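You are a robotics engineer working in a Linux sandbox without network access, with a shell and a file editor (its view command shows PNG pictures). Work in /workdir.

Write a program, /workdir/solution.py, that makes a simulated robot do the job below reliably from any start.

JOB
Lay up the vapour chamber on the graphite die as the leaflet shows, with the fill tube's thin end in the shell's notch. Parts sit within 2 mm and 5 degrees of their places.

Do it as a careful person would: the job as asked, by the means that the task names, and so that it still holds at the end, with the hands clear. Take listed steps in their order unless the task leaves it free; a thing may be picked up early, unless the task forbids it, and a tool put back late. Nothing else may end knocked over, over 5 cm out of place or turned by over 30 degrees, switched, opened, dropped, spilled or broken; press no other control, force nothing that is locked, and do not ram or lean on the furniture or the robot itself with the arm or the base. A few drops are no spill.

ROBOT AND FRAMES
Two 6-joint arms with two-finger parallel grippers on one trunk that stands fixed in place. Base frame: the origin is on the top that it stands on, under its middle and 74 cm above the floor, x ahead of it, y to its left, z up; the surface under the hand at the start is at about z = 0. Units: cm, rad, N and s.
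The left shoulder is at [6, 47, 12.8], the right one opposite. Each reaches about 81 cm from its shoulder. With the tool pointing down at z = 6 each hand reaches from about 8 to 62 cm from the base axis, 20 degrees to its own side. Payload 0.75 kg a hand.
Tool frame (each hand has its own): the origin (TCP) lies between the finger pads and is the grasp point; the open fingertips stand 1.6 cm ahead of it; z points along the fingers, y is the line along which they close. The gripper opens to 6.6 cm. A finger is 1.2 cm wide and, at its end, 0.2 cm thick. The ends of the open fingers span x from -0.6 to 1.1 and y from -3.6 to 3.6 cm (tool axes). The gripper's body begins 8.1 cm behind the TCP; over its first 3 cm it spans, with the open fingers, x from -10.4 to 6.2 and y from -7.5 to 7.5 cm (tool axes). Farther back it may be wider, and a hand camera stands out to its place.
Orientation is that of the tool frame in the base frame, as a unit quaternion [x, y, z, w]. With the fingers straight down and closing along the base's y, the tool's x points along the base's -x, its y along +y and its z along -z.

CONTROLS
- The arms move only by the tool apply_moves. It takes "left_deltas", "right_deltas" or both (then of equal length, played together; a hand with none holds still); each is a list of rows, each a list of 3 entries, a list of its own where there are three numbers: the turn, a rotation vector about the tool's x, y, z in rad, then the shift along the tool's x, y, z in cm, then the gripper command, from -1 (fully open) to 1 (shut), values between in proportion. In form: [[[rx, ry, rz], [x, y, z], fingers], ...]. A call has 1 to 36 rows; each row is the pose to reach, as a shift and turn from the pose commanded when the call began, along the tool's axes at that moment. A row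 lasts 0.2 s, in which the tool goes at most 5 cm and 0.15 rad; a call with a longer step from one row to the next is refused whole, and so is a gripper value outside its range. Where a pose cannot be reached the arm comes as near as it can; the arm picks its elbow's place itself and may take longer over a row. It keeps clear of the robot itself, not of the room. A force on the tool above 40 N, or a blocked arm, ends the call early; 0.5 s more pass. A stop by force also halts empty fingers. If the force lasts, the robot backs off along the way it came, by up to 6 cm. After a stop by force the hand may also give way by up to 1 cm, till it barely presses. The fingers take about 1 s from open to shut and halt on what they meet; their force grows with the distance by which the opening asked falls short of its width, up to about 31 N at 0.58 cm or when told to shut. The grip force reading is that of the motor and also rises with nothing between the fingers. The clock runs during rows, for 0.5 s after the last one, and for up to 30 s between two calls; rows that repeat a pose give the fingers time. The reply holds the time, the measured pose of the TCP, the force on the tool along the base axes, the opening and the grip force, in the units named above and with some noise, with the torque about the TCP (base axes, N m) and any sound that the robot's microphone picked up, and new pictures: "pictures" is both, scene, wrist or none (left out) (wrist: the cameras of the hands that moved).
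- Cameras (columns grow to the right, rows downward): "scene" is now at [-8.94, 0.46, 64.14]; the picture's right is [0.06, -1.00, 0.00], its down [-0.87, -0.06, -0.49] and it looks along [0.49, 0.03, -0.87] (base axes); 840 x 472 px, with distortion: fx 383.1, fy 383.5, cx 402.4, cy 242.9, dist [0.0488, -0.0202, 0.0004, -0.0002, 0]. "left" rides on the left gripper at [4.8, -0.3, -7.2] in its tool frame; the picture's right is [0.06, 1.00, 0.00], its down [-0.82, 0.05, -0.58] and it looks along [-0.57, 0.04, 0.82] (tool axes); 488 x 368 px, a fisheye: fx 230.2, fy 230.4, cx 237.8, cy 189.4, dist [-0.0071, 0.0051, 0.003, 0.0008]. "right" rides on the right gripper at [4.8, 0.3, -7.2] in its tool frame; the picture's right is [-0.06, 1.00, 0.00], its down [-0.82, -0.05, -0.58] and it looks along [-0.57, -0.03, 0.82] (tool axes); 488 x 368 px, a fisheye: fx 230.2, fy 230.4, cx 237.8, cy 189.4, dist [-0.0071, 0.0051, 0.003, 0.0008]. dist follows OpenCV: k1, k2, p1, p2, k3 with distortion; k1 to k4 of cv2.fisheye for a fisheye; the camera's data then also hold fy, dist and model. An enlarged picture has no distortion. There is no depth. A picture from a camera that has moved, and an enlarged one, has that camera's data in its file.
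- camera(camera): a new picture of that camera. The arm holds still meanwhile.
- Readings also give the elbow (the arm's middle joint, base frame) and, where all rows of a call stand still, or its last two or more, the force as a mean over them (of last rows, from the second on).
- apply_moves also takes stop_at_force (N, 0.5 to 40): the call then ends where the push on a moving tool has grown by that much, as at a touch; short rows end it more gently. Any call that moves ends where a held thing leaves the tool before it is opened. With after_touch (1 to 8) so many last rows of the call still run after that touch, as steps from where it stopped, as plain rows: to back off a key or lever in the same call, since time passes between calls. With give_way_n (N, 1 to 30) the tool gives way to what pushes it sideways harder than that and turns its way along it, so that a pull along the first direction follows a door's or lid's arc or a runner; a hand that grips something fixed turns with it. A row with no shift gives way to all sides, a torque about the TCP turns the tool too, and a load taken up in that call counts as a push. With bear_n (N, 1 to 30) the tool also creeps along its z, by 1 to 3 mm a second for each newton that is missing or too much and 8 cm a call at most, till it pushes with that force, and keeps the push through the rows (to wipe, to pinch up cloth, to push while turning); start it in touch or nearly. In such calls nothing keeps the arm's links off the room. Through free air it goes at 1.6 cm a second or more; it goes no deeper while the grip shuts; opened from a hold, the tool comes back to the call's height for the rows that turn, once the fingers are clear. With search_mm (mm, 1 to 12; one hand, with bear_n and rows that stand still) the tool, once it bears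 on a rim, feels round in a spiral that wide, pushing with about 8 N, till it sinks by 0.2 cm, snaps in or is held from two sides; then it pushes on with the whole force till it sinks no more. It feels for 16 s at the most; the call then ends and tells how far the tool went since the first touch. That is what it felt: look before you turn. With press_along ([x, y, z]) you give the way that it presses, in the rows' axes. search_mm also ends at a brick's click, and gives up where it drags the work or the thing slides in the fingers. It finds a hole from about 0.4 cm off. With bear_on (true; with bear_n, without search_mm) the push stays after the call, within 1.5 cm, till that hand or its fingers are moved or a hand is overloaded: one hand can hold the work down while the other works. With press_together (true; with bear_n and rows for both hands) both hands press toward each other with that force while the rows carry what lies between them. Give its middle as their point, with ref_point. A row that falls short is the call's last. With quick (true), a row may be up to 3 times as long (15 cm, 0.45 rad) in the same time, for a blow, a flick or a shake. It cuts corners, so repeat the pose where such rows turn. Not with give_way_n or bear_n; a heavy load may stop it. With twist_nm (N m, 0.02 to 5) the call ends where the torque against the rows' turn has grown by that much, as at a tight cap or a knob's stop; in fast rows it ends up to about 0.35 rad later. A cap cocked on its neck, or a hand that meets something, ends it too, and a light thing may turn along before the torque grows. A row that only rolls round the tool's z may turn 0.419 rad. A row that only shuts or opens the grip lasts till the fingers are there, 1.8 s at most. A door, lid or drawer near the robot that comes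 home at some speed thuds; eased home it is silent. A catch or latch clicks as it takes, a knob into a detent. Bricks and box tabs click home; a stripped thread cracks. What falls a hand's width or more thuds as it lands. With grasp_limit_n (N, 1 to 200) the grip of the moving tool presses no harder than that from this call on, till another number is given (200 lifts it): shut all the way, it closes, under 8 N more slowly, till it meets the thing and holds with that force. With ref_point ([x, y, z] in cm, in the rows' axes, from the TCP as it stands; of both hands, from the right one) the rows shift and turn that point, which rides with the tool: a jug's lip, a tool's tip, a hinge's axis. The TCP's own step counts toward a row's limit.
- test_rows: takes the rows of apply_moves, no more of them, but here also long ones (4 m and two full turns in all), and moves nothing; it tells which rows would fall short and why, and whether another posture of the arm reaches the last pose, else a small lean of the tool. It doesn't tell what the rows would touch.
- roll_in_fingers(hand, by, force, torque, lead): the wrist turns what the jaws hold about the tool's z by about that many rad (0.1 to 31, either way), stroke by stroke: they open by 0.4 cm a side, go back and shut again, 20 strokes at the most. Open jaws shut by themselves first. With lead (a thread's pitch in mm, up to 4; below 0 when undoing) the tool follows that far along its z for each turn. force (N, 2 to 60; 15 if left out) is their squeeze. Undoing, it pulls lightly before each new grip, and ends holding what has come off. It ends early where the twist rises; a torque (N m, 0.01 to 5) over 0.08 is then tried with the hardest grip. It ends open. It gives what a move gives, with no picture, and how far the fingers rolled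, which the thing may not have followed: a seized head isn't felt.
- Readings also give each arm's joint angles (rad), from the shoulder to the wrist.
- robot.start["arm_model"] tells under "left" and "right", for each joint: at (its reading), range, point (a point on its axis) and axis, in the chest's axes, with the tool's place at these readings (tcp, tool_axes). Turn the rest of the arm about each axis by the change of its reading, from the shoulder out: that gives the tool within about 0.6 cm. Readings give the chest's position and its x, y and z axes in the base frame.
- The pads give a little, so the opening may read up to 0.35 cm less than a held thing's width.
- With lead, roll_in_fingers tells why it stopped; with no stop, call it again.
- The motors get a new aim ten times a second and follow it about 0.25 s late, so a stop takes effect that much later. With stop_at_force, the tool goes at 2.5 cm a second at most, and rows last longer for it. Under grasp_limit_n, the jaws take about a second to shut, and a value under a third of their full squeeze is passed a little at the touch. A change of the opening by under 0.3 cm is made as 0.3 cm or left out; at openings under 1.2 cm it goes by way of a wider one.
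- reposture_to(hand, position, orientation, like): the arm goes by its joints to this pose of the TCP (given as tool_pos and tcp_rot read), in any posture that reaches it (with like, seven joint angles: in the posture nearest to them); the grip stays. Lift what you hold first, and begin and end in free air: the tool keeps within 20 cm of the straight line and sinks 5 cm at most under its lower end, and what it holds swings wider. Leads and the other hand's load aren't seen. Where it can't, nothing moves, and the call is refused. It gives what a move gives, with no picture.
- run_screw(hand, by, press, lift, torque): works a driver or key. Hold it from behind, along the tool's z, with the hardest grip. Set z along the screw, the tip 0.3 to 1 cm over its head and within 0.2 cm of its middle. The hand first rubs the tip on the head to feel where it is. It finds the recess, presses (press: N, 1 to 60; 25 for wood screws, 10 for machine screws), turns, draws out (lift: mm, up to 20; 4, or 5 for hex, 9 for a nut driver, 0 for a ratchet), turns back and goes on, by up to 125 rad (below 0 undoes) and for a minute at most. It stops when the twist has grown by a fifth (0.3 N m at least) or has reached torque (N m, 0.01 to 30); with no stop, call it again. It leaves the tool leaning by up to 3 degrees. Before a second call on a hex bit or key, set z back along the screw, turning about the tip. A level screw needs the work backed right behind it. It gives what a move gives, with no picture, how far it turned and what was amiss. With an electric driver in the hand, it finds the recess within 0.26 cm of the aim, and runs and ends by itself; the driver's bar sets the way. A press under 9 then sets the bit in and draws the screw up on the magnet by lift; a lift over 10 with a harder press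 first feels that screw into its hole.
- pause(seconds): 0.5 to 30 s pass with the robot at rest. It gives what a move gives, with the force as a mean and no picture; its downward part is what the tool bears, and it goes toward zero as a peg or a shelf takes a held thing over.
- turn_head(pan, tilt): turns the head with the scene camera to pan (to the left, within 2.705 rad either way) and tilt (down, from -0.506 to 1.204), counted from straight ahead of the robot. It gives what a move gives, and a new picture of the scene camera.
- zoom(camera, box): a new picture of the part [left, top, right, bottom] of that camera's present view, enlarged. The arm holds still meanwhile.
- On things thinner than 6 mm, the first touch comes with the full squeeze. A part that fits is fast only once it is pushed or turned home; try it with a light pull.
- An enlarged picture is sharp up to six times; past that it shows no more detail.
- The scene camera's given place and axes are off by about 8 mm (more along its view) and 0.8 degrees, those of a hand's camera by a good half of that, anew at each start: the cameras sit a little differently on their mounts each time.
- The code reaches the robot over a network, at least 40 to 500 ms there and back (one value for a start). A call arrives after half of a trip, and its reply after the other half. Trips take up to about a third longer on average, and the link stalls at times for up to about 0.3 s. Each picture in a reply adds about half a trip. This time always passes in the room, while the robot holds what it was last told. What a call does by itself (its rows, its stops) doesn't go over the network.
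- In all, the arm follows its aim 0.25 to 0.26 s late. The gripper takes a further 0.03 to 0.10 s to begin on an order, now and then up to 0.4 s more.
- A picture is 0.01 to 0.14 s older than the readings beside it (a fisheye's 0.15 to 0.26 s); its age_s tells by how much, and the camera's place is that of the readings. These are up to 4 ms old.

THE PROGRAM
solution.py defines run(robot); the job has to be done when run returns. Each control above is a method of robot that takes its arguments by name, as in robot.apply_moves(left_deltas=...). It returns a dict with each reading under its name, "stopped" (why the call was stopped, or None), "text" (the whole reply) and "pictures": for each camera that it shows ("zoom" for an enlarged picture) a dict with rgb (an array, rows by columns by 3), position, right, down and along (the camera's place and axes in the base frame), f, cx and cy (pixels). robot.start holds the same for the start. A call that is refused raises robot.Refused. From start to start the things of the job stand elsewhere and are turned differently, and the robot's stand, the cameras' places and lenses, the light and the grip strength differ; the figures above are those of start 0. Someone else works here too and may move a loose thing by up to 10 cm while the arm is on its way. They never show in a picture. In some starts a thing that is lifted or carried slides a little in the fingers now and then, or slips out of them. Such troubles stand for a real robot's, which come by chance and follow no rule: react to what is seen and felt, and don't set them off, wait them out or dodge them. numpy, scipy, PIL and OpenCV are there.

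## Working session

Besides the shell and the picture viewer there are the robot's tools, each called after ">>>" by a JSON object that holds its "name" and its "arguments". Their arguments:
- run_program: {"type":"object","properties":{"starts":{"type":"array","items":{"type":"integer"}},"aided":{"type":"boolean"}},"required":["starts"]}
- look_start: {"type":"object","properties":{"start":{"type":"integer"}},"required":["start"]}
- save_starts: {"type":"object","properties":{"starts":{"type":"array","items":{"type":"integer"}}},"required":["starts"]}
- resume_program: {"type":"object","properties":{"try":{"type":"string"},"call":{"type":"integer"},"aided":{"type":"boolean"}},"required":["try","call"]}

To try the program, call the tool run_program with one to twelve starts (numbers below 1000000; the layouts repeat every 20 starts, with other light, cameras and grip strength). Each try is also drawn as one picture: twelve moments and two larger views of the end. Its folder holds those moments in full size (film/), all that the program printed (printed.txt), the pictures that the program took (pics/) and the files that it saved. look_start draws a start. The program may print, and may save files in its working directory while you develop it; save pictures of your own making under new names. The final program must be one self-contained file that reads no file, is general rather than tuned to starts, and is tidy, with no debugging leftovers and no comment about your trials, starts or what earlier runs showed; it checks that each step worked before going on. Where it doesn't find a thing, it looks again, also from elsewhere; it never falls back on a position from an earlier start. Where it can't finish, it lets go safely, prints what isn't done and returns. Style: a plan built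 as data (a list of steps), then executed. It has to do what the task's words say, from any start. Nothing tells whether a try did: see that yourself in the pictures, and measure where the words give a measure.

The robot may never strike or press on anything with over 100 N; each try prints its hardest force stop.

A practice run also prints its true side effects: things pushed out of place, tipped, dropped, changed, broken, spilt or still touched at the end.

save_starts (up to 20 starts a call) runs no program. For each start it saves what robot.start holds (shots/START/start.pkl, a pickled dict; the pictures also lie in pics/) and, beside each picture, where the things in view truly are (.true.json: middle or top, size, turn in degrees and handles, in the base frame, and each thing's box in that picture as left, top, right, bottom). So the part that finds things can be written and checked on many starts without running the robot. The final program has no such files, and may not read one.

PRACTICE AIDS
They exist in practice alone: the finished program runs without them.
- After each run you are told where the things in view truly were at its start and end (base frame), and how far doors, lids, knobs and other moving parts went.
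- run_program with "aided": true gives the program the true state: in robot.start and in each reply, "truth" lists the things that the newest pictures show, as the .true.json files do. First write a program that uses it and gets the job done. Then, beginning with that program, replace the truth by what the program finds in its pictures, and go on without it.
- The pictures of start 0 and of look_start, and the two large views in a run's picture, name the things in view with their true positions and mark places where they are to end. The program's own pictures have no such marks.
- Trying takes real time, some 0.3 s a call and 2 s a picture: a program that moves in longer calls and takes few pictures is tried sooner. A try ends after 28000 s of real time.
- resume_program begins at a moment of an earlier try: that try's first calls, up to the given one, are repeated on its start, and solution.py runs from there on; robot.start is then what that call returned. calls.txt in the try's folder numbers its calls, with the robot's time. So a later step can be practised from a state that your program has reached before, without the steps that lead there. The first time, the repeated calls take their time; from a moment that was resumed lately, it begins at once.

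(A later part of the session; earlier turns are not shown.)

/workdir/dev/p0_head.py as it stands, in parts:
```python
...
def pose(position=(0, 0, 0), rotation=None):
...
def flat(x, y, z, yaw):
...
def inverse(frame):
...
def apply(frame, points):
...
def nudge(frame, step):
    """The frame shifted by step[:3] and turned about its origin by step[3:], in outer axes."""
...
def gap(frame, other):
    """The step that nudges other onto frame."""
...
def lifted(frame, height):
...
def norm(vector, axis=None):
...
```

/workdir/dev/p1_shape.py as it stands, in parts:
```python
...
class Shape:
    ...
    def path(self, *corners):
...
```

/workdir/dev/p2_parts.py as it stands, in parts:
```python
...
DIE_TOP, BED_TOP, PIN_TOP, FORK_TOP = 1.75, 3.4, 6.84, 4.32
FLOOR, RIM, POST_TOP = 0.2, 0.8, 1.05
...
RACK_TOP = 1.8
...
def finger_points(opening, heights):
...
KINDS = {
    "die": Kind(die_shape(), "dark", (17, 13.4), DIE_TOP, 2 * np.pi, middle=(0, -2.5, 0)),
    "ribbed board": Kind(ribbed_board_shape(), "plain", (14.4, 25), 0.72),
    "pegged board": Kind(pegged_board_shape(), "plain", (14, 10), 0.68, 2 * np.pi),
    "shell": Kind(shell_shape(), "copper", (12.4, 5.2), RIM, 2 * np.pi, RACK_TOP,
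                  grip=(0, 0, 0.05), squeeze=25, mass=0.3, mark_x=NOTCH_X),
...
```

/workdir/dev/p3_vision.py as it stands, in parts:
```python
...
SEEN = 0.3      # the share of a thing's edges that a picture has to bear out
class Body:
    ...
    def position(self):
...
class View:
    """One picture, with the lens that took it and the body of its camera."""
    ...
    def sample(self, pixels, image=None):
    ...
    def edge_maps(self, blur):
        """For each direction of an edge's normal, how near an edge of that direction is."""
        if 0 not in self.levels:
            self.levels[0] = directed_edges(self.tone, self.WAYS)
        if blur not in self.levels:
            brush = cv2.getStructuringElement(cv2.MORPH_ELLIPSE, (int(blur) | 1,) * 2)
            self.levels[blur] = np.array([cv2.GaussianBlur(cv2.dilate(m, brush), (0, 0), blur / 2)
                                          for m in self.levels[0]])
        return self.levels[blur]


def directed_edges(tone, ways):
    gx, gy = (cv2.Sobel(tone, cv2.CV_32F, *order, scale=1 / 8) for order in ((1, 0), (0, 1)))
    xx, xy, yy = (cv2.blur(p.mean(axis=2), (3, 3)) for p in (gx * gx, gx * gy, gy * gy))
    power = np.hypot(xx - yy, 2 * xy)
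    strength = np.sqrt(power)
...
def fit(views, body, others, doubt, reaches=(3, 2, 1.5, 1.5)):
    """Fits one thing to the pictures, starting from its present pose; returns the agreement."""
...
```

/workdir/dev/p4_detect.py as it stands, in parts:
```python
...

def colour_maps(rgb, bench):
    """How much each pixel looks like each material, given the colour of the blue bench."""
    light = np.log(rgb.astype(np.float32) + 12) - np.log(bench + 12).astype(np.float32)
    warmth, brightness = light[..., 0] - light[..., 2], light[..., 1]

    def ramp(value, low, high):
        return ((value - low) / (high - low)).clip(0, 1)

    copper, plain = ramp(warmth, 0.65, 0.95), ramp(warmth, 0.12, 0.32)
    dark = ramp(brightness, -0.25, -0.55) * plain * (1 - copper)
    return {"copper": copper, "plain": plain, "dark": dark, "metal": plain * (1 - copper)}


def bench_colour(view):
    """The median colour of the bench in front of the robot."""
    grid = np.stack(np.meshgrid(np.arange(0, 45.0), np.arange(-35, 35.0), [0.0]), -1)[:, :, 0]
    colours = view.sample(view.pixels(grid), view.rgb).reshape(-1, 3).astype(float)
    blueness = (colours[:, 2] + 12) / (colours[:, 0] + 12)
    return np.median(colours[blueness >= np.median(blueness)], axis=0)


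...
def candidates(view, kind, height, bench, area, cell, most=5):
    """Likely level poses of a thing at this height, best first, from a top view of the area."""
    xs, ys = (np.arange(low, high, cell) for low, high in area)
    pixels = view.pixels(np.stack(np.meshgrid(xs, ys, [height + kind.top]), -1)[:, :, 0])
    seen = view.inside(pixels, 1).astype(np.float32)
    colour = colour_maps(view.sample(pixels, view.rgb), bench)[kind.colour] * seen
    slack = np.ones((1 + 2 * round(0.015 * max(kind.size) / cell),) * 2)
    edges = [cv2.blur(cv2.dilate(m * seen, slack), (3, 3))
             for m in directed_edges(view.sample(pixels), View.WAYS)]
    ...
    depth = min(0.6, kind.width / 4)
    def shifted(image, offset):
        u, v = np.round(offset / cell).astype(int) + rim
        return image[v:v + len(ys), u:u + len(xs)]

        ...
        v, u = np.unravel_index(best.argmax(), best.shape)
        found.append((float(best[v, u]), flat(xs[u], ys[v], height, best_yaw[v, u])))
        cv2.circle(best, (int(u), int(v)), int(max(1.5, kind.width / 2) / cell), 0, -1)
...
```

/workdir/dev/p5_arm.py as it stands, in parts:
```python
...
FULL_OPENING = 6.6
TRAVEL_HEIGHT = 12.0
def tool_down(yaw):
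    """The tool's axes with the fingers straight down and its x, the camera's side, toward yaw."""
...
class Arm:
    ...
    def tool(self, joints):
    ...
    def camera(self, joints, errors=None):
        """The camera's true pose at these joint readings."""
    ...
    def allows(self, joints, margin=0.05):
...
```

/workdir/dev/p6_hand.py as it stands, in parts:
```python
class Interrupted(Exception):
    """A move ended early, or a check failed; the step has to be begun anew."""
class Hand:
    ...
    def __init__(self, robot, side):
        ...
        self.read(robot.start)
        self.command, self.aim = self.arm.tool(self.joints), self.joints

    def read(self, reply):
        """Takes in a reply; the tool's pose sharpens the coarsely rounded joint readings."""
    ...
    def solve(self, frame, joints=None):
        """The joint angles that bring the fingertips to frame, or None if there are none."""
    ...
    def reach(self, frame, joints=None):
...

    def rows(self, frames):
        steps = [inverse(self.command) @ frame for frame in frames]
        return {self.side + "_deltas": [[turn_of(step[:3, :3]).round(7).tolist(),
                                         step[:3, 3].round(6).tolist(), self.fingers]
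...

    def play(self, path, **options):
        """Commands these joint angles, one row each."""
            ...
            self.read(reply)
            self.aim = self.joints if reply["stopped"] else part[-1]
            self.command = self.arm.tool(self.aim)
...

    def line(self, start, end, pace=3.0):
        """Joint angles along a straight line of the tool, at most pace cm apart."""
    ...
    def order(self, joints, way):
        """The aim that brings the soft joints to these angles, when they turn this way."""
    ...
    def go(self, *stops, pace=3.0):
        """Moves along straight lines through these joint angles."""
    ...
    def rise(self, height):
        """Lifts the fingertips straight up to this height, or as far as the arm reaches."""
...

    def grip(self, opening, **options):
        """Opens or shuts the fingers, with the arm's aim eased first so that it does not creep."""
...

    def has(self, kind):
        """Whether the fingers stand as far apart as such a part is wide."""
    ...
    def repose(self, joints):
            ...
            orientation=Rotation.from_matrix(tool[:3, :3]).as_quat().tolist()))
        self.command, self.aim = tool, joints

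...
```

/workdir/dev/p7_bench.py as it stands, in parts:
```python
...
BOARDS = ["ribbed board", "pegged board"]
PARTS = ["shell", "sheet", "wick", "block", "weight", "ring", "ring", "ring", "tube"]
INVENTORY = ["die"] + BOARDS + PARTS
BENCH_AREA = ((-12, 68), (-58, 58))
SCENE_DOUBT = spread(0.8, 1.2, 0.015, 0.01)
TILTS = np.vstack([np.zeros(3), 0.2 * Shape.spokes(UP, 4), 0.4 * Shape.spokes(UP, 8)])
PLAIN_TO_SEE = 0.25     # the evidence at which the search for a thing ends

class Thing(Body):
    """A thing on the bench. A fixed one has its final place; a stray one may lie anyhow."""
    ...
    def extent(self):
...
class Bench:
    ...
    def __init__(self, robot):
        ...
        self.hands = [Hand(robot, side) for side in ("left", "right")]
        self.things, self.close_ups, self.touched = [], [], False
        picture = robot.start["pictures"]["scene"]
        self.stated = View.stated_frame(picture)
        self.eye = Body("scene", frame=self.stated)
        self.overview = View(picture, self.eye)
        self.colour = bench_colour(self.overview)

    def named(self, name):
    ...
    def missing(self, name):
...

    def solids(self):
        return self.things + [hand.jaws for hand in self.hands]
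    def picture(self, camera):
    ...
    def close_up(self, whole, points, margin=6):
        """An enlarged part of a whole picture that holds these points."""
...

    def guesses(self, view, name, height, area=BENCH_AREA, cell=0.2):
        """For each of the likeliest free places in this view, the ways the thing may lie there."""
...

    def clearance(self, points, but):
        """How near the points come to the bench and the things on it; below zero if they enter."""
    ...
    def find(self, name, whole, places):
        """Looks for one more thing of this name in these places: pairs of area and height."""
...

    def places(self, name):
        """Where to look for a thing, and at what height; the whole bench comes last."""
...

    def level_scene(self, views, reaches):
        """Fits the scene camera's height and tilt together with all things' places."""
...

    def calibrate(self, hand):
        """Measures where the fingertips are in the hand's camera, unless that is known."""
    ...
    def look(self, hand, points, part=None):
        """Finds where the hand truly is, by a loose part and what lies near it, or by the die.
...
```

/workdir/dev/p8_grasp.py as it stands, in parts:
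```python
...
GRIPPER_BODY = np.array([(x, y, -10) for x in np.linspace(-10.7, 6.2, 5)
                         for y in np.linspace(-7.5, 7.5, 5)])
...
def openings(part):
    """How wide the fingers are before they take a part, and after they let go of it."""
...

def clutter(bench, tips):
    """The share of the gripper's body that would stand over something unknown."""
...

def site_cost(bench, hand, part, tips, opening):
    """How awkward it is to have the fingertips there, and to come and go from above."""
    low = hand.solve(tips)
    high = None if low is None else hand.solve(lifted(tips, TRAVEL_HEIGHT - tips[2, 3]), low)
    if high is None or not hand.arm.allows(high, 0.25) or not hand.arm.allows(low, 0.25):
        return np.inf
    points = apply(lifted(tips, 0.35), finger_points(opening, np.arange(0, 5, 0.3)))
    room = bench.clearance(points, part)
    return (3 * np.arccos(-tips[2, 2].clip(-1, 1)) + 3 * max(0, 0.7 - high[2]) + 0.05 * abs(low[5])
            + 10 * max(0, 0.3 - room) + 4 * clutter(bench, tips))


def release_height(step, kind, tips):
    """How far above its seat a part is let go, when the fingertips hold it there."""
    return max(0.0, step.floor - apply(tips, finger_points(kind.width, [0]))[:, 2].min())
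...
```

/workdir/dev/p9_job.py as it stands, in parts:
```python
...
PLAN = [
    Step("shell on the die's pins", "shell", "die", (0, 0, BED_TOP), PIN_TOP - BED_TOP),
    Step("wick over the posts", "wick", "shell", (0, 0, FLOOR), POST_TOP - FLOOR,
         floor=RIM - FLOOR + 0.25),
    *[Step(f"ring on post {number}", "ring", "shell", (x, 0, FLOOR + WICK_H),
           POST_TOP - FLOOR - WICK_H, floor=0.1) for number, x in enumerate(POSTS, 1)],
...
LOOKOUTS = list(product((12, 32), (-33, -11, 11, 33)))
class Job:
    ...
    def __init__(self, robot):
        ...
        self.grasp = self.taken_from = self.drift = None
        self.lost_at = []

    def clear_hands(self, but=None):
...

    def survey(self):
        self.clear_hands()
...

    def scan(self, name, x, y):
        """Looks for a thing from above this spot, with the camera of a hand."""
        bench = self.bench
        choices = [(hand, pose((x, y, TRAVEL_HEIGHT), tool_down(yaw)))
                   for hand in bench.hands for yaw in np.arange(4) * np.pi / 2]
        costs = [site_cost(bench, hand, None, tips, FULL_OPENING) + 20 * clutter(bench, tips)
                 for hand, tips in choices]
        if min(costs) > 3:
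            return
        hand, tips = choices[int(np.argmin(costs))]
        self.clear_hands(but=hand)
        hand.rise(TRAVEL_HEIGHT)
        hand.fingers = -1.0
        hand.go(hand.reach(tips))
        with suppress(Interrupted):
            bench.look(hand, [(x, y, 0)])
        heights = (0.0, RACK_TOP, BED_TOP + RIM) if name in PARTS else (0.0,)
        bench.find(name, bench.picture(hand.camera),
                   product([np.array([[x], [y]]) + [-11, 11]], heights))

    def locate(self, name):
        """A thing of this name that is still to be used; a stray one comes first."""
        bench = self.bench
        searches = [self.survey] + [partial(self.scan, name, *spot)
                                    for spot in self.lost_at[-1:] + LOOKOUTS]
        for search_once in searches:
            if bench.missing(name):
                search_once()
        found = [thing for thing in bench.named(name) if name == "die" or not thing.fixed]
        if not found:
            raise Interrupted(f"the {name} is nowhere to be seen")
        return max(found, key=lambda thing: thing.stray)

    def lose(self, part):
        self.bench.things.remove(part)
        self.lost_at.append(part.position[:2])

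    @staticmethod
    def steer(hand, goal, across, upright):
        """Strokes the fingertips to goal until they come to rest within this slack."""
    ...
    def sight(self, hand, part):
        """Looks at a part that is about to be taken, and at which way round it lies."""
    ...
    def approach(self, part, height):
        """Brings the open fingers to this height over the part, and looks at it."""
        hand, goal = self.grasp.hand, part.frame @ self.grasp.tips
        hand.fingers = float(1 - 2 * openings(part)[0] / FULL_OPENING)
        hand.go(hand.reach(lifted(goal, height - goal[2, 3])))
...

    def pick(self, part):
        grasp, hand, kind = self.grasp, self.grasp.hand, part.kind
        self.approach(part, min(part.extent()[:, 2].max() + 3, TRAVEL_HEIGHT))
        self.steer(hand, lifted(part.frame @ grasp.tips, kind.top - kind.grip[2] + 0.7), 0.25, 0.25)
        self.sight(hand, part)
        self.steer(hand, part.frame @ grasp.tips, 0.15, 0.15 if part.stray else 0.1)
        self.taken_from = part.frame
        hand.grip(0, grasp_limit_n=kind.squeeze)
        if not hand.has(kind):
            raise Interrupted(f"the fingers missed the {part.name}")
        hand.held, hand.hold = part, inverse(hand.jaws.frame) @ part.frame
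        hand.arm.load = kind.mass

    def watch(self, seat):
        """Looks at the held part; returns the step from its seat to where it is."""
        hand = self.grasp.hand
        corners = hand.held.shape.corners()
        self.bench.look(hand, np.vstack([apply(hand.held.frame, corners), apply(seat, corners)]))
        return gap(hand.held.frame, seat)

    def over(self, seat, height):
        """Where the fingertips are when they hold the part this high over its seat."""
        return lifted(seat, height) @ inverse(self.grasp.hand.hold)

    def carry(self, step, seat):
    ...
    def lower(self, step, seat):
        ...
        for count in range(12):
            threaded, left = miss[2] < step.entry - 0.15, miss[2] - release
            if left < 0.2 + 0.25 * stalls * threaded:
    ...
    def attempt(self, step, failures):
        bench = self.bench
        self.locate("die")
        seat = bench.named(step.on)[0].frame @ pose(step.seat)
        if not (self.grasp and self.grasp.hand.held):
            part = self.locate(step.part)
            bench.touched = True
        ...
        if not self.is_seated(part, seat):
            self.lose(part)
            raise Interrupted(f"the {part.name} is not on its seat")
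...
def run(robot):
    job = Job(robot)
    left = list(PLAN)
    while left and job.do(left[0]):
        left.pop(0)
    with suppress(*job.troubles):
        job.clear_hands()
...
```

View /tmp/v.png

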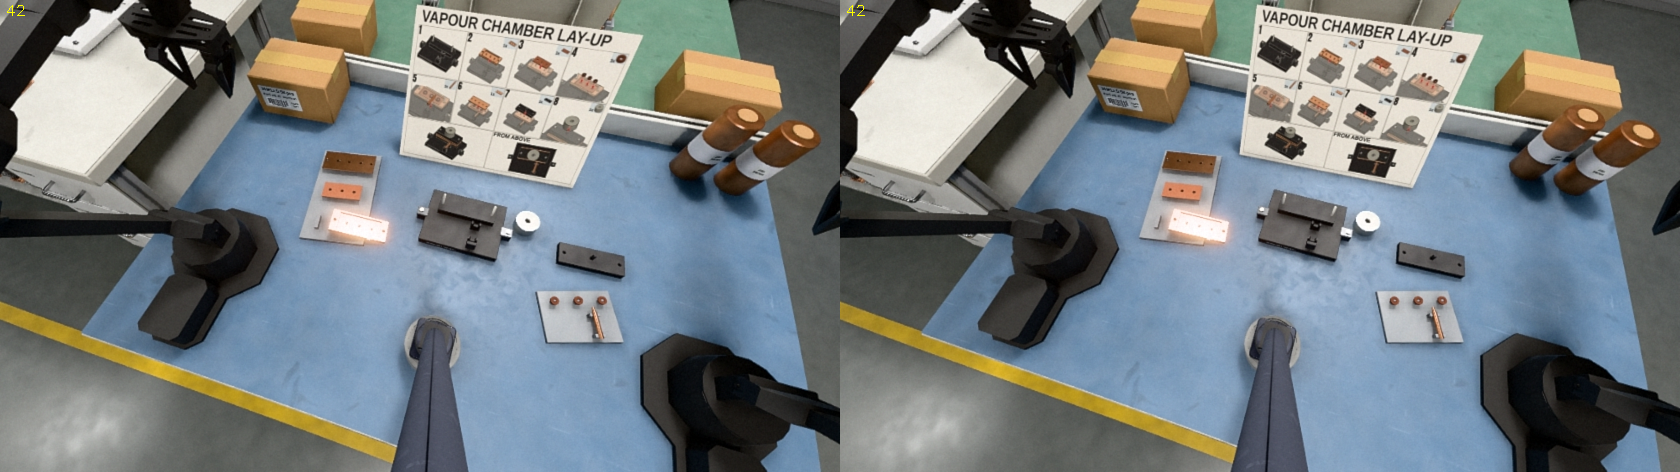

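```bash
cd /workdir/dev; cat > ed.py <<'EOF'
def sub(f,a,b):
    s=open(f).read();assert s.count(a)==1,(f,a,s.count(a));open(f,'w').write(s.replace(a,b))
def cut(f,a,b,new):
    s=open(f).read();i=s.index(a);j=s.index(b,i) if b else len(s);open(f,'w').write(s[:i]+new+s[j:])
EOF
python - <<'EOF'
from ed import *
# ground
sub('p4_detect.py','''def bench_colour(view):
    """The median colour of the bench in front of the robot."""
    grid = np.stack(np.meshgrid(np.arange(0, 45.0), np.arange(-35, 35.0), [0.0]), -1)[:, :, 0]
    colours = view.sample(view.pixels(grid), view.rgb).reshape(-1, 3).astype(float)
''','''def grid(area, cell, height=0.0):
    """Level points over an area, ((x, x), (y, y)), in rows along x."""
    return np.stack(np.meshgrid(*[np.arange(*span, cell) for span in area], [height]), -1)[:, :, 0]


def bench_colour(view):
    """The median colour of the bench in front of the robot."""
    pixels = view.pixels(grid(((0, 45), (-35, 35)), 1))
    colours = view.sample(pixels, view.rgb).reshape(-1, 3).astype(float)
''')
sub('p4_detect.py','''    xs, ys = (np.arange(low, high, cell) for low, high in area)
    pixels = view.pixels(np.stack(np.meshgrid(xs, ys, [height + kind.top]), -1)[:, :, 0])
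''','''    spots = grid(area, cell, height + kind.top)
    pixels = view.pixels(spots)
''')
sub('p4_detect.py','return image[v:v + len(ys), u:u + len(xs)]','return image[v:v + seen.shape[0], u:u + seen.shape[1]]')
sub('p4_detect.py','flat(xs[u], ys[v], height, best_yaw[v, u])','flat(*spots[v, u, :2], height, best_yaw[v, u])')
s=open('p4_detect.py').read().rstrip('\n')+'''


class Ground:
    """The bench from above as first seen, and where foreign things such as the leaflet stand."""

    CELL = 0.4

    def __init__(self, view, colour, things):
        self.eye, self.corner = view.camera.position, np.array(BENCH_AREA)[:, 0]
        self.pixels = view.pixels(grid(BENCH_AREA, self.CELL))
        self.tone = view.sample(self.pixels)
        plain = colour_maps(view.sample(self.pixels, view.rgb), colour)["plain"]
        foreign = np.uint8(plain > 0.8)
        for corners in (thing.extent() for thing in things):
            behind = self.eye + (corners - self.eye) * self.eye[2] / (self.eye[2] - corners[:, 2:])
            cv2.fillConvexPoly(foreign, cv2.convexHull(self.cells(behind)), 0)
        self.foreign = cv2.morphologyEx(foreign, cv2.MORPH_OPEN, disc(6.5 / self.CELL))

    def cells(self, points):
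        cells = ((np.asarray(points)[:, :2] - self.corner) / self.CELL).round()
        return cells.clip(0, np.array(self.pixels.shape[1::-1]) - 1).astype(np.int32)

    def clutter(self, points):
        """The share of these points that lie over something foreign."""
        u, v = self.cells(points).T
        return self.foreign[v, u].mean()

    def changes(self, view):
        """The areas that look different in this later view."""
        differs = np.uint8(norm(view.sample(self.pixels) - self.tone, -1) > 2.2)
        differs[cv2.dilate(self.foreign, disc(3)) > 0] = 0
        differs = cv2.dilate(cv2.morphologyEx(differs, cv2.MORPH_OPEN, np.ones((1, 2))), disc(9))
        return [self.corner[:, None] + self.CELL * np.array([[u, u + wide], [v, v + high]])
                for u, v, wide, high, _ in cv2.connectedComponentsWithStats(differs)[2][1:]]

    def raised(self, area, height):
        """The area at this height that hides this area of the bench."""
        return area + (self.eye[:2, None] - area) * height / self.eye[2]
'''
s=s.replace('''def colour_maps(''','''BENCH_AREA = ((-12, 68), (-58, 58))


def colour_maps(''',1)
open('p4_detect.py','w').write(s)
sub('p7_bench.py','BENCH_AREA = ((-12, 68), (-58, 58))\n','')
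sub('p3_vision.py','''            brush = cv2.getStructuringElement(cv2.MORPH_ELLIPSE, (int(blur) | 1,) * 2)
            self.levels[blur] = np.array([cv2.GaussianBlur(cv2.dilate(m, brush), (0, 0), blur / 2)
                                          for m in self.levels[0]])
        return self.levels[blur]

''','''            self.levels[blur] = np.array([
                cv2.GaussianBlur(cv2.dilate(m, disc(blur)), (0, 0), blur / 2) for m in self.levels[0]])
        return self.levels[blur]


def disc(width):
    return cv2.getStructuringElement(cv2.MORPH_ELLIPSE, (int(width) | 1,) * 2)

''')
sub('p7_bench.py','''        self.overview = View(picture, self.eye)
        self.colour = bench_colour(self.overview)
''','''        self.colour, self.ground = bench_colour(View(picture, self.eye)), None
''')
cut('p7_bench.py','    def guesses(','    def clearance(','''    def is_vacant(self, name, spot):
        """Whether a part of this name may lie here, for all that is known."""
        rivals = [thing for thing in self.things
                  if thing.name == name or (thing.name in PARTS and not thing.fixed)]
        return (all(norm(thing.position[:2] - spot[:2]) > thing.kind.width / 2 for thing in rivals)
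                and not self.ground.clutter([spot]))

    def guesses(self, view, name, height, area=BENCH_AREA, cell=0.2):
        """For each of the likeliest free places in this view, the ways the thing may lie there."""
        kind, stray = KINDS[name], self.touched and name in PARTS
        found = [(score, frame)
                 for score, frame in candidates(view, kind, height, self.colour, area, cell, 12)
                 if name not in PARTS or self.is_vacant(name, frame[:3, 3])]
        yaws = (0, np.pi) if kind.period > np.pi else (0,)
        return [[Thing(name, frame @ flat(0, 0, 0, yaw) @ inverse(pose(kind.middle)), stray)
                 for yaw in yaws] for score, frame in found[:4] if score > 0.7 * found[0][0]]

''')
cut('p7_bench.py','    def places(','    def level_scene(','''    def places(self, whole, name):
        """Where the scene camera is to look for a thing: first where something has changed."""
        kind, die, places = KINDS[name], self.named("die")[0].area(1), []
        changes = self.ground.changes(whole) if self.touched and name in PARTS else []
        for area in sorted(changes, key=lambda area: norm(area.mean(axis=1) - self.lost_at[-1])):
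            on_die = (area[:, 0] < die[:, 1]).all() and (die[:, 0] < area[:, 1]).all()
            places += [(self.ground.raised(area, height + kind.top), height)
                       for height in ((1.5, 5.0) if on_die else (0.8,))]
        if kind.width < 2:
            places += [(board.area(), kind.rest) for board in self.named("pegged board")]
        return places + [(BENCH_AREA, kind.rest)]

''')
cut('p7_bench.py','    def survey(','    def calibrate(','''    def confirm(self, whole, thing):
        """Fits a known thing to a close-up, and forgets it if it is no longer there."""
        before = thing.frame
        if fit([self.close_up(whole, thing.extent())], thing, self.things, thing.doubt) < SEEN:
            thing.frame = before
            self.lose(thing)

    def find_fixtures(self, whole):
        """Finds the die and the boards, and by them where the scene camera truly is."""
        for name in ["die"] + BOARDS:
            self.things.append(max(self.guesses(whole, name, 0)[0], key=partial(self.settle, whole)))
        self.level_scene([whole], (4, 3, 3, 2, 2))
        for thing in list(self.things):
            self.confirm(whole, thing)
        self.level_scene(self.close_ups, (4, 3, 2, 2))

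    def survey(self):
        """With the scene camera: checks the known places, and looks for whatever is missing."""
        whole = self.picture(self.eye)
        for thing in [thing for thing in self.things if not thing.fixed]:
            self.confirm(whole, thing)
        if not self.touched:
            self.things = []
            self.find_fixtures(whole)
            self.ground = Ground(whole, self.colour, self.things)
        for name in BOARDS + PARTS:
            if self.missing(name) and not self.missing("die"):
                self.find(name, whole, self.places(whole, name))
        if not self.touched:
            self.ground = Ground(whole, self.colour, self.things)

''')
sub('p7_bench.py','''        self.things, self.close_ups, self.touched = [], [], False
''','''        self.things, self.close_ups, self.lost_at, self.touched = [], [], [], False
''')
sub('p7_bench.py','''    def solids(self):''','''    def lose(self, thing):
        self.things.remove(thing)
        self.lost_at.append(thing.position[:2])

    def solids(self):''')
cut('p8_grasp.py','def clutter(','def site_cost(','')
cut('p8_grasp.py','def site_cost(','def release_height(','''def site_cost(bench, hand, part, tips, opening):
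    """How awkward it is to have the fingertips there, and to come and go from above."""
    clutter = bench.ground.clutter(apply(tips, GRIPPER_BODY))
    low = hand.solve(tips) if clutter < 0.4 else None
    high = None if low is None else hand.solve(lifted(tips, TRAVEL_HEIGHT - tips[2, 3]), low)
    if high is None or not hand.arm.allows(high, 0.25) or not hand.arm.allows(low, 0.25):
        return np.inf
    points = apply(lifted(tips, 0.35), finger_points(opening, np.arange(0, 5, 0.3)))
    room = bench.clearance(points, part)
    return (3 * np.arccos(-tips[2, 2].clip(-1, 1)) + 3 * max(0, 0.7 - high[2]) + 0.05 * abs(low[5])
            + 10 * max(0, 0.3 - room) + 4 * clutter)


''')
# rows
cut('p6_hand.py','    def play(','    def line(','''    def play(self, aims, **options):
        """Commands these joint angles in turn, one row each, or more where the step is long."""
        self.parked, path = False, []
        for start, end in zip([self.aim] + aims, aims):
            step = gap(self.arm.tool(end), self.arm.tool(start))
            count = int(max(norm(step[:3]) / 4.5, norm(step[3:]) / 0.135)) + 1
            path += list(np.linspace(start, end, count + 1)[1:])
        for first in range(0, len(path), 36):
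            part = path[first:first + 36]
            reply = self.robot.apply_moves(**self.rows(part), **options)
            self.read(reply)
            self.aim = self.joints if reply["stopped"] else part[-1]
            if reply["stopped"]:
                raise Interrupted(reply["stopped"])

''')
sub('p6_hand.py','''    def rows(self, frames):
        steps = [inverse(self.command) @ frame for frame in frames]
''','''    def rows(self, path):
        steps = [inverse(self.arm.tool(self.aim)) @ self.arm.tool(joints) for joints in path]
''')
sub('p6_hand.py','self.command, self.aim = self.arm.tool(self.joints), self.joints','self.aim = self.joints')
sub('p6_hand.py','self.command, self.aim = tool, joints','self.aim = joints')
cut('p6_hand.py','    def grip(','    def has(','''    def set_fingers(self, opening):
        """Sets the opening that the next rows ask for."""
        self.fingers = float(np.clip(1 - 2 * opening / FULL_OPENING, -1, 1))

    def grip(self, opening, **options):
        """Opens or shuts the fingers, with the arm's aim eased first so that it does not creep."""
        self.play([self.order(self.joints, 0)])
        self.set_fingers(opening)
        self.play([self.aim] * 2, **options)

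''')
# job
sub('p9_job.py','        self.lost_at = []\n','')
cut('p9_job.py','    def scan(','    @staticmethod\n    def steer','''    def scan(self, name, x, y):
        """Looks for a part from above this spot, with the camera of a hand."""
        bench = self.bench
        choices = [(hand, pose((x, y, TRAVEL_HEIGHT), tool_down(yaw)))
                   for hand in bench.hands for yaw in np.arange(4) * np.pi / 2]
        costs = [site_cost(bench, hand, None, tips, FULL_OPENING)
                 + 20 * bench.ground.clutter(apply(tips, GRIPPER_BODY)) for hand, tips in choices]
        if min(costs) > 3:
            return
        hand, tips = choices[int(np.argmin(costs))]
        self.clear_hands(but=hand)
        hand.rise(TRAVEL_HEIGHT)
        hand.set_fingers(FULL_OPENING)
        hand.go(hand.reach(tips))
        with suppress(Interrupted):
            bench.look(hand, [(x, y, 0)])
        area = np.array([[x], [y]]) + [-11, 11]
        bench.find(name, bench.picture(hand.camera),
                   [(area, height) for height in (0.0, RACK_TOP, BED_TOP + RIM)])

    def locate(self, name, distrust):
        """A part of this name that is still to be used; a stray one comes first."""
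        bench = self.bench
        for part in bench.named(name):
            if distrust and part.stray and not part.fixed:
                bench.lose(part)
        for spot in bench.lost_at[:-4:-1] + LOOKOUTS:
            if bench.missing(name):
                self.scan(name, *spot)
        found = [part for part in bench.named(name) if not part.fixed]
        if not found:
            raise Interrupted(f"the {name} is nowhere to be seen")
        return max(found, key=lambda part: part.stray)

''')
sub('p9_job.py','hand.fingers = float(1 - 2 * openings(part)[0] / FULL_OPENING)','hand.set_fingers(openings(part)[0])')
cut('p9_job.py','    def pick(','    def watch(','''    def pick(self, part):
        """Takes a part. Where it lies flat on something, the fingertips feel for that first."""
        tips, hand, kind = self.grasp.tips, self.grasp.hand, part.kind
        depth = kind.top - kind.grip[2]
        self.approach(part, min(part.extent()[:, 2].max() + 3, TRAVEL_HEIGHT))
        self.steer(hand, lifted(part.frame @ tips, depth + 0.7), 0.25, 0.25)
        self.sight(hand, part)
        goal = part.frame @ tips
        if self.bench.clearance(apply(goal, finger_points(hand.opening, [0])), part) > 0.4:
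            self.steer(hand, goal, 0.15, 0.15 if part.stray else 0.1)
        else:
            self.steer(hand, lifted(goal, depth + 0.5), 0.12, 0.2)
            hand.go(hand.reach(lifted(goal, -0.55), hand.joints), pace=0.5)
            hand.set_fingers(kind.width + 0.4)
            hand.play([hand.aim] * 4)
        self.taken_from = part.frame
        hand.grip(0, grasp_limit_n=kind.squeeze)
        if not hand.has(kind):
            raise Interrupted(f"the fingers missed the {part.name}")
        offset = gap(inverse(hand.jaws.frame) @ part.frame, inverse(tips))
        hand.held, hand.hold = part, nudge(inverse(tips), offset * [1, 0, 1, 1, 1, 0])
        hand.arm.load = kind.mass

''')
sub('p9_job.py','miss[2] < step.entry - 0.15, miss[2] - release','miss[2] < step.entry - 0.28, miss[2] - release')
sub('p9_job.py','''        self.locate("die")
''','''        if bench.missing("die"):
            raise Interrupted("the die is nowhere to be seen")
''')
sub('p9_job.py','part = self.locate(step.part)','part = self.locate(step.part, distrust=failures in (3, 6))')
s=open('p9_job.py').read().replace('self.lose(','self.bench.lose(');open('p9_job.py','w').write(s)
sub('p9_job.py','''    left = list(PLAN)
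''','''    left = list(PLAN)
    with suppress(*job.troubles):
        job.survey()
''')
EOF
sed -n '/def attempt/,$p' p9_job.py
```

```text
    def attempt(self, step, failures):
        bench = self.bench
        if bench.missing("die"):
            raise Interrupted("the die is nowhere to be seen")
        seat = bench.named(step.on)[0].frame @ pose(step.seat)
        if not (self.grasp and self.grasp.hand.held):
            part = self.locate(step.part, distrust=failures in (3, 6))
            bench.touched = True
            for _ in range(2 if part.stray else 1):
                self.grasp = choose_grasp(bench, step, part, seat, failures)
                part.frame = part.frame @ self.grasp.at_pick
                self.clear_hands(but=self.grasp.hand)
                self.grasp.hand.rise(TRAVEL_HEIGHT)
                self.approach(part, TRAVEL_HEIGHT)
            if norm(part.position - seat[:3, 3]) < 0.5 and self.is_seated(part, seat):
                return
            self.pick(part)
        part, seat = self.grasp.hand.held, seat @ self.grasp.at_seat
        self.place(step, seat)
        part.stray = True
        self.let_go(self.grasp.hand)
        if not self.is_seated(part, seat):
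            self.bench.lose(part)
            raise Interrupted(f"the {part.name} is not on its seat")

    def put_back(self, hand):
        """Sets the held part down where it was taken."""
        part = hand.held
        try:
            hand.rise(TRAVEL_HEIGHT)
            for height in (TRAVEL_HEIGHT - self.taken_from[2, 3], 1.5):
                hand.go(hand.reach(self.over(self.taken_from, height)))
            self.steer(hand, self.over(self.taken_from, 0.15), 0.15, 0.3)
        finally:
            self.bench.lose(part)
            self.let_go(hand)

    def recover(self, keep_hold):
        """Frees the hands after a trouble and, unless one still has its part, surveys anew."""
        for hand in (hand for hand in self.bench.hands if not hand.parked):
            hand.arm.doubt = Arm.UNTRIED
            hand.play([hand.aim] * 4)
            if hand.held and not hand.has(hand.held.kind):
                self.bench.lose(hand.held)
                hand.held, hand.arm.load = None, 0.0
            if not hand.held and hand.fingers == 1:
                self.let_go(hand)
            hand.rise(TRAVEL_HEIGHT)
            hand.repose(hand.joints)
            if hand.held and not keep_hold:
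                self.put_back(hand)
        if not any(hand.held for hand in self.bench.hands):
            self.survey()

    def do(self, step):
        """Tells whether the step got done."""
        for failures in range(ATTEMPTS):
            try:
                self.attempt(step, failures)
                return True
            except self.troubles as trouble:
                print(f"{step.title}: {trouble}")
            for _ in range(3):
                with suppress(*self.troubles):
                    self.recover(keep_hold=failures % 3 < 2)
                    break
        return False


def run(robot):
    job = Job(robot)
    left = list(PLAN)
    with suppress(*job.troubles):
        job.survey()
    while left and job.do(left[0]):
        left.pop(0)
    with suppress(*job.troubles):
        job.clear_hands()
    print("Not done: " + "; ".join(step.title for step in left) if left else "The lay-up is done.")
```

```bash
cd /workdir/dev; ls -la; cat build.sh; wc -l p*.py dbg.py drop.py
```

```text
total 356
drwxr-xr-x 3 agent agent  4096 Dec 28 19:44 .
drwxr-xr-x 7 agent agent  4096 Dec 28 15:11 ..
-rw-r--r-- 1 agent agent   417 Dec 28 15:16 a1.py
-rw-r--r-- 1 agent agent  1023 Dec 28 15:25 a2.py
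-rw-r--r-- 1 agent agent  1499 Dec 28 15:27 a3.py
-rw-r--r-- 1 agent agent  1344 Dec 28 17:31 bd.py
-rwxr-xr-x 1 agent agent    67 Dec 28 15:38 build.sh
-rw-r--r-- 1 agent agent  2576 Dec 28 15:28 cal.py
-rw-r--r-- 1 agent agent  4179 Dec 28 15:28 cal0.pkl
-rw-r--r-- 1 agent agent  6454 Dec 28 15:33 cal1.pkl
-rw-r--r-- 1 agent agent  3250 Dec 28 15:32 cal2.py
-rw-r--r-- 1 agent agent  2362 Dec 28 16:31 cal3.pkl
-rw-r--r-- 1 agent agent  5424 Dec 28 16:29 cal3.py
-rw-r--r-- 1 agent agent  5949 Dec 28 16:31 cal4.pkl
-rw-r--r-- 1 agent agent  1356 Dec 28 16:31 cal4.py
-rw-r--r-- 1 agent agent  5879 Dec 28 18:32 dbg.py
-rw-r--r-- 1 agent agent   965 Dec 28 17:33 drop.py
-rw-r--r-- 1 agent agent   770 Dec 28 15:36 dv.py
-rw-r--r-- 1 agent agent   878 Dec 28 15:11 e1.py
-rw-r--r-- 1 agent agent  1800 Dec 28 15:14 e2.py
-rw-r--r-- 1 agent agent  1017 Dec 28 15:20 e3.py
-rw-r--r-- 1 agent agent   910 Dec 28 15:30 e4.py
-rw-r--r-- 1 agent agent  2235 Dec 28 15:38 e5.py
-rw-r--r-- 1 agent agent  1625 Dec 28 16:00 e6.py
-rw-r--r-- 1 agent agent   230 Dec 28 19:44 ed.py
-rwxr-xr-x 1 agent agent   305 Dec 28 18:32 ev.sh
-rw-r--r-- 1 agent agent  4009 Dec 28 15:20 explib.py
-rw-r--r-- 1 agent agent  1015 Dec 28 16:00 fr.py
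-rw-r--r-- 1 agent agent 49212 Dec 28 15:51 lay.pkl
-rw-r--r-- 1 agent agent  1605 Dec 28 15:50 lay.py
-rwxr-xr-x 1 agent agent   128 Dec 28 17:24 lg.sh
-rw-r--r-- 1 agent agent   991 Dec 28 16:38 lk.py
drwxr-xr-x 4 agent agent  4096 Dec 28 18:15 old
-rw-r--r-- 1 agent agent  2426 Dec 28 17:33 p0_head.py
-rw-r--r-- 1 agent agent  4811 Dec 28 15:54 p1_shape.py
-rw-r--r-- 1 agent agent  7889 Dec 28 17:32 p2_parts.py
-rw-r--r-- 1 agent agent 13307 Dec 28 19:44 p3_vision.py
-rw-r--r-- 1 agent agent  5981 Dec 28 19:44 p4_detect.py
-rw-r--r-- 1 agent agent  5235 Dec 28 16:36 p5_arm.py
-rw-r--r-- 1 agent agent  8113 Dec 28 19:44 p6_hand.py
-rw-r--r-- 1 agent agent 13380 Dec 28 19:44 p7_bench.py
-rw-r--r-- 1 agent agent  3623 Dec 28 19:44 p8_grasp.py
-rw-r--r-- 1 agent agent 13887 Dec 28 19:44 p9_job.py
-rw-r--r-- 1 agent agent   356 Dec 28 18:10 pic.py
-rw-r--r-- 1 agent agent  4035 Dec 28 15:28 pshapes.py
-rw-r--r-- 1 agent agent  1027 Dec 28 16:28 q1.py
-rw-r--r-- 1 agent agent   441 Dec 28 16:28 q2.py
-rw-r--r-- 1 agent agent  1279 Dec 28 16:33 q3.py
-rw-r--r-- 1 agent agent   507 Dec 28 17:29 rp.py
-rw-r--r-- 1 agent agent   701 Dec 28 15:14 show.py
-rw-r--r-- 1 agent agent   537 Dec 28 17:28 st1.py
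-rw-r--r-- 1 agent agent  1122 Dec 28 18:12 st2.py
-rw-r--r-- 1 agent agent   581 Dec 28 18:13 st3.py
-rw-r--r-- 1 agent agent   525 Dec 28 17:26 sv.py
-rw-r--r-- 1 agent agent  1128 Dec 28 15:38 t1.py
-rw-r--r-- 1 agent agent   888 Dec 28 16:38 t2.py
-rw-r--r-- 1 agent agent  1196 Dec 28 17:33 t5.py
-rw-r--r-- 1 agent agent   858 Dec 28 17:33 ts.py
#!/bin/bash
cd /workdir/dev; cat p[0-9]_*.py "$@" > ../solution.py
   90 p0_head.py
  105 p1_shape.py
  178 p2_parts.py
  277 p3_vision.py
  122 p4_detect.py
  107 p5_arm.py
  168 p6_hand.py
  269 p7_bench.py
   79 p8_grasp.py
  309 p9_job.py
    8 pic.py
   54 pshapes.py
  125 dbg.py
   22 drop.py
 1913 total
```

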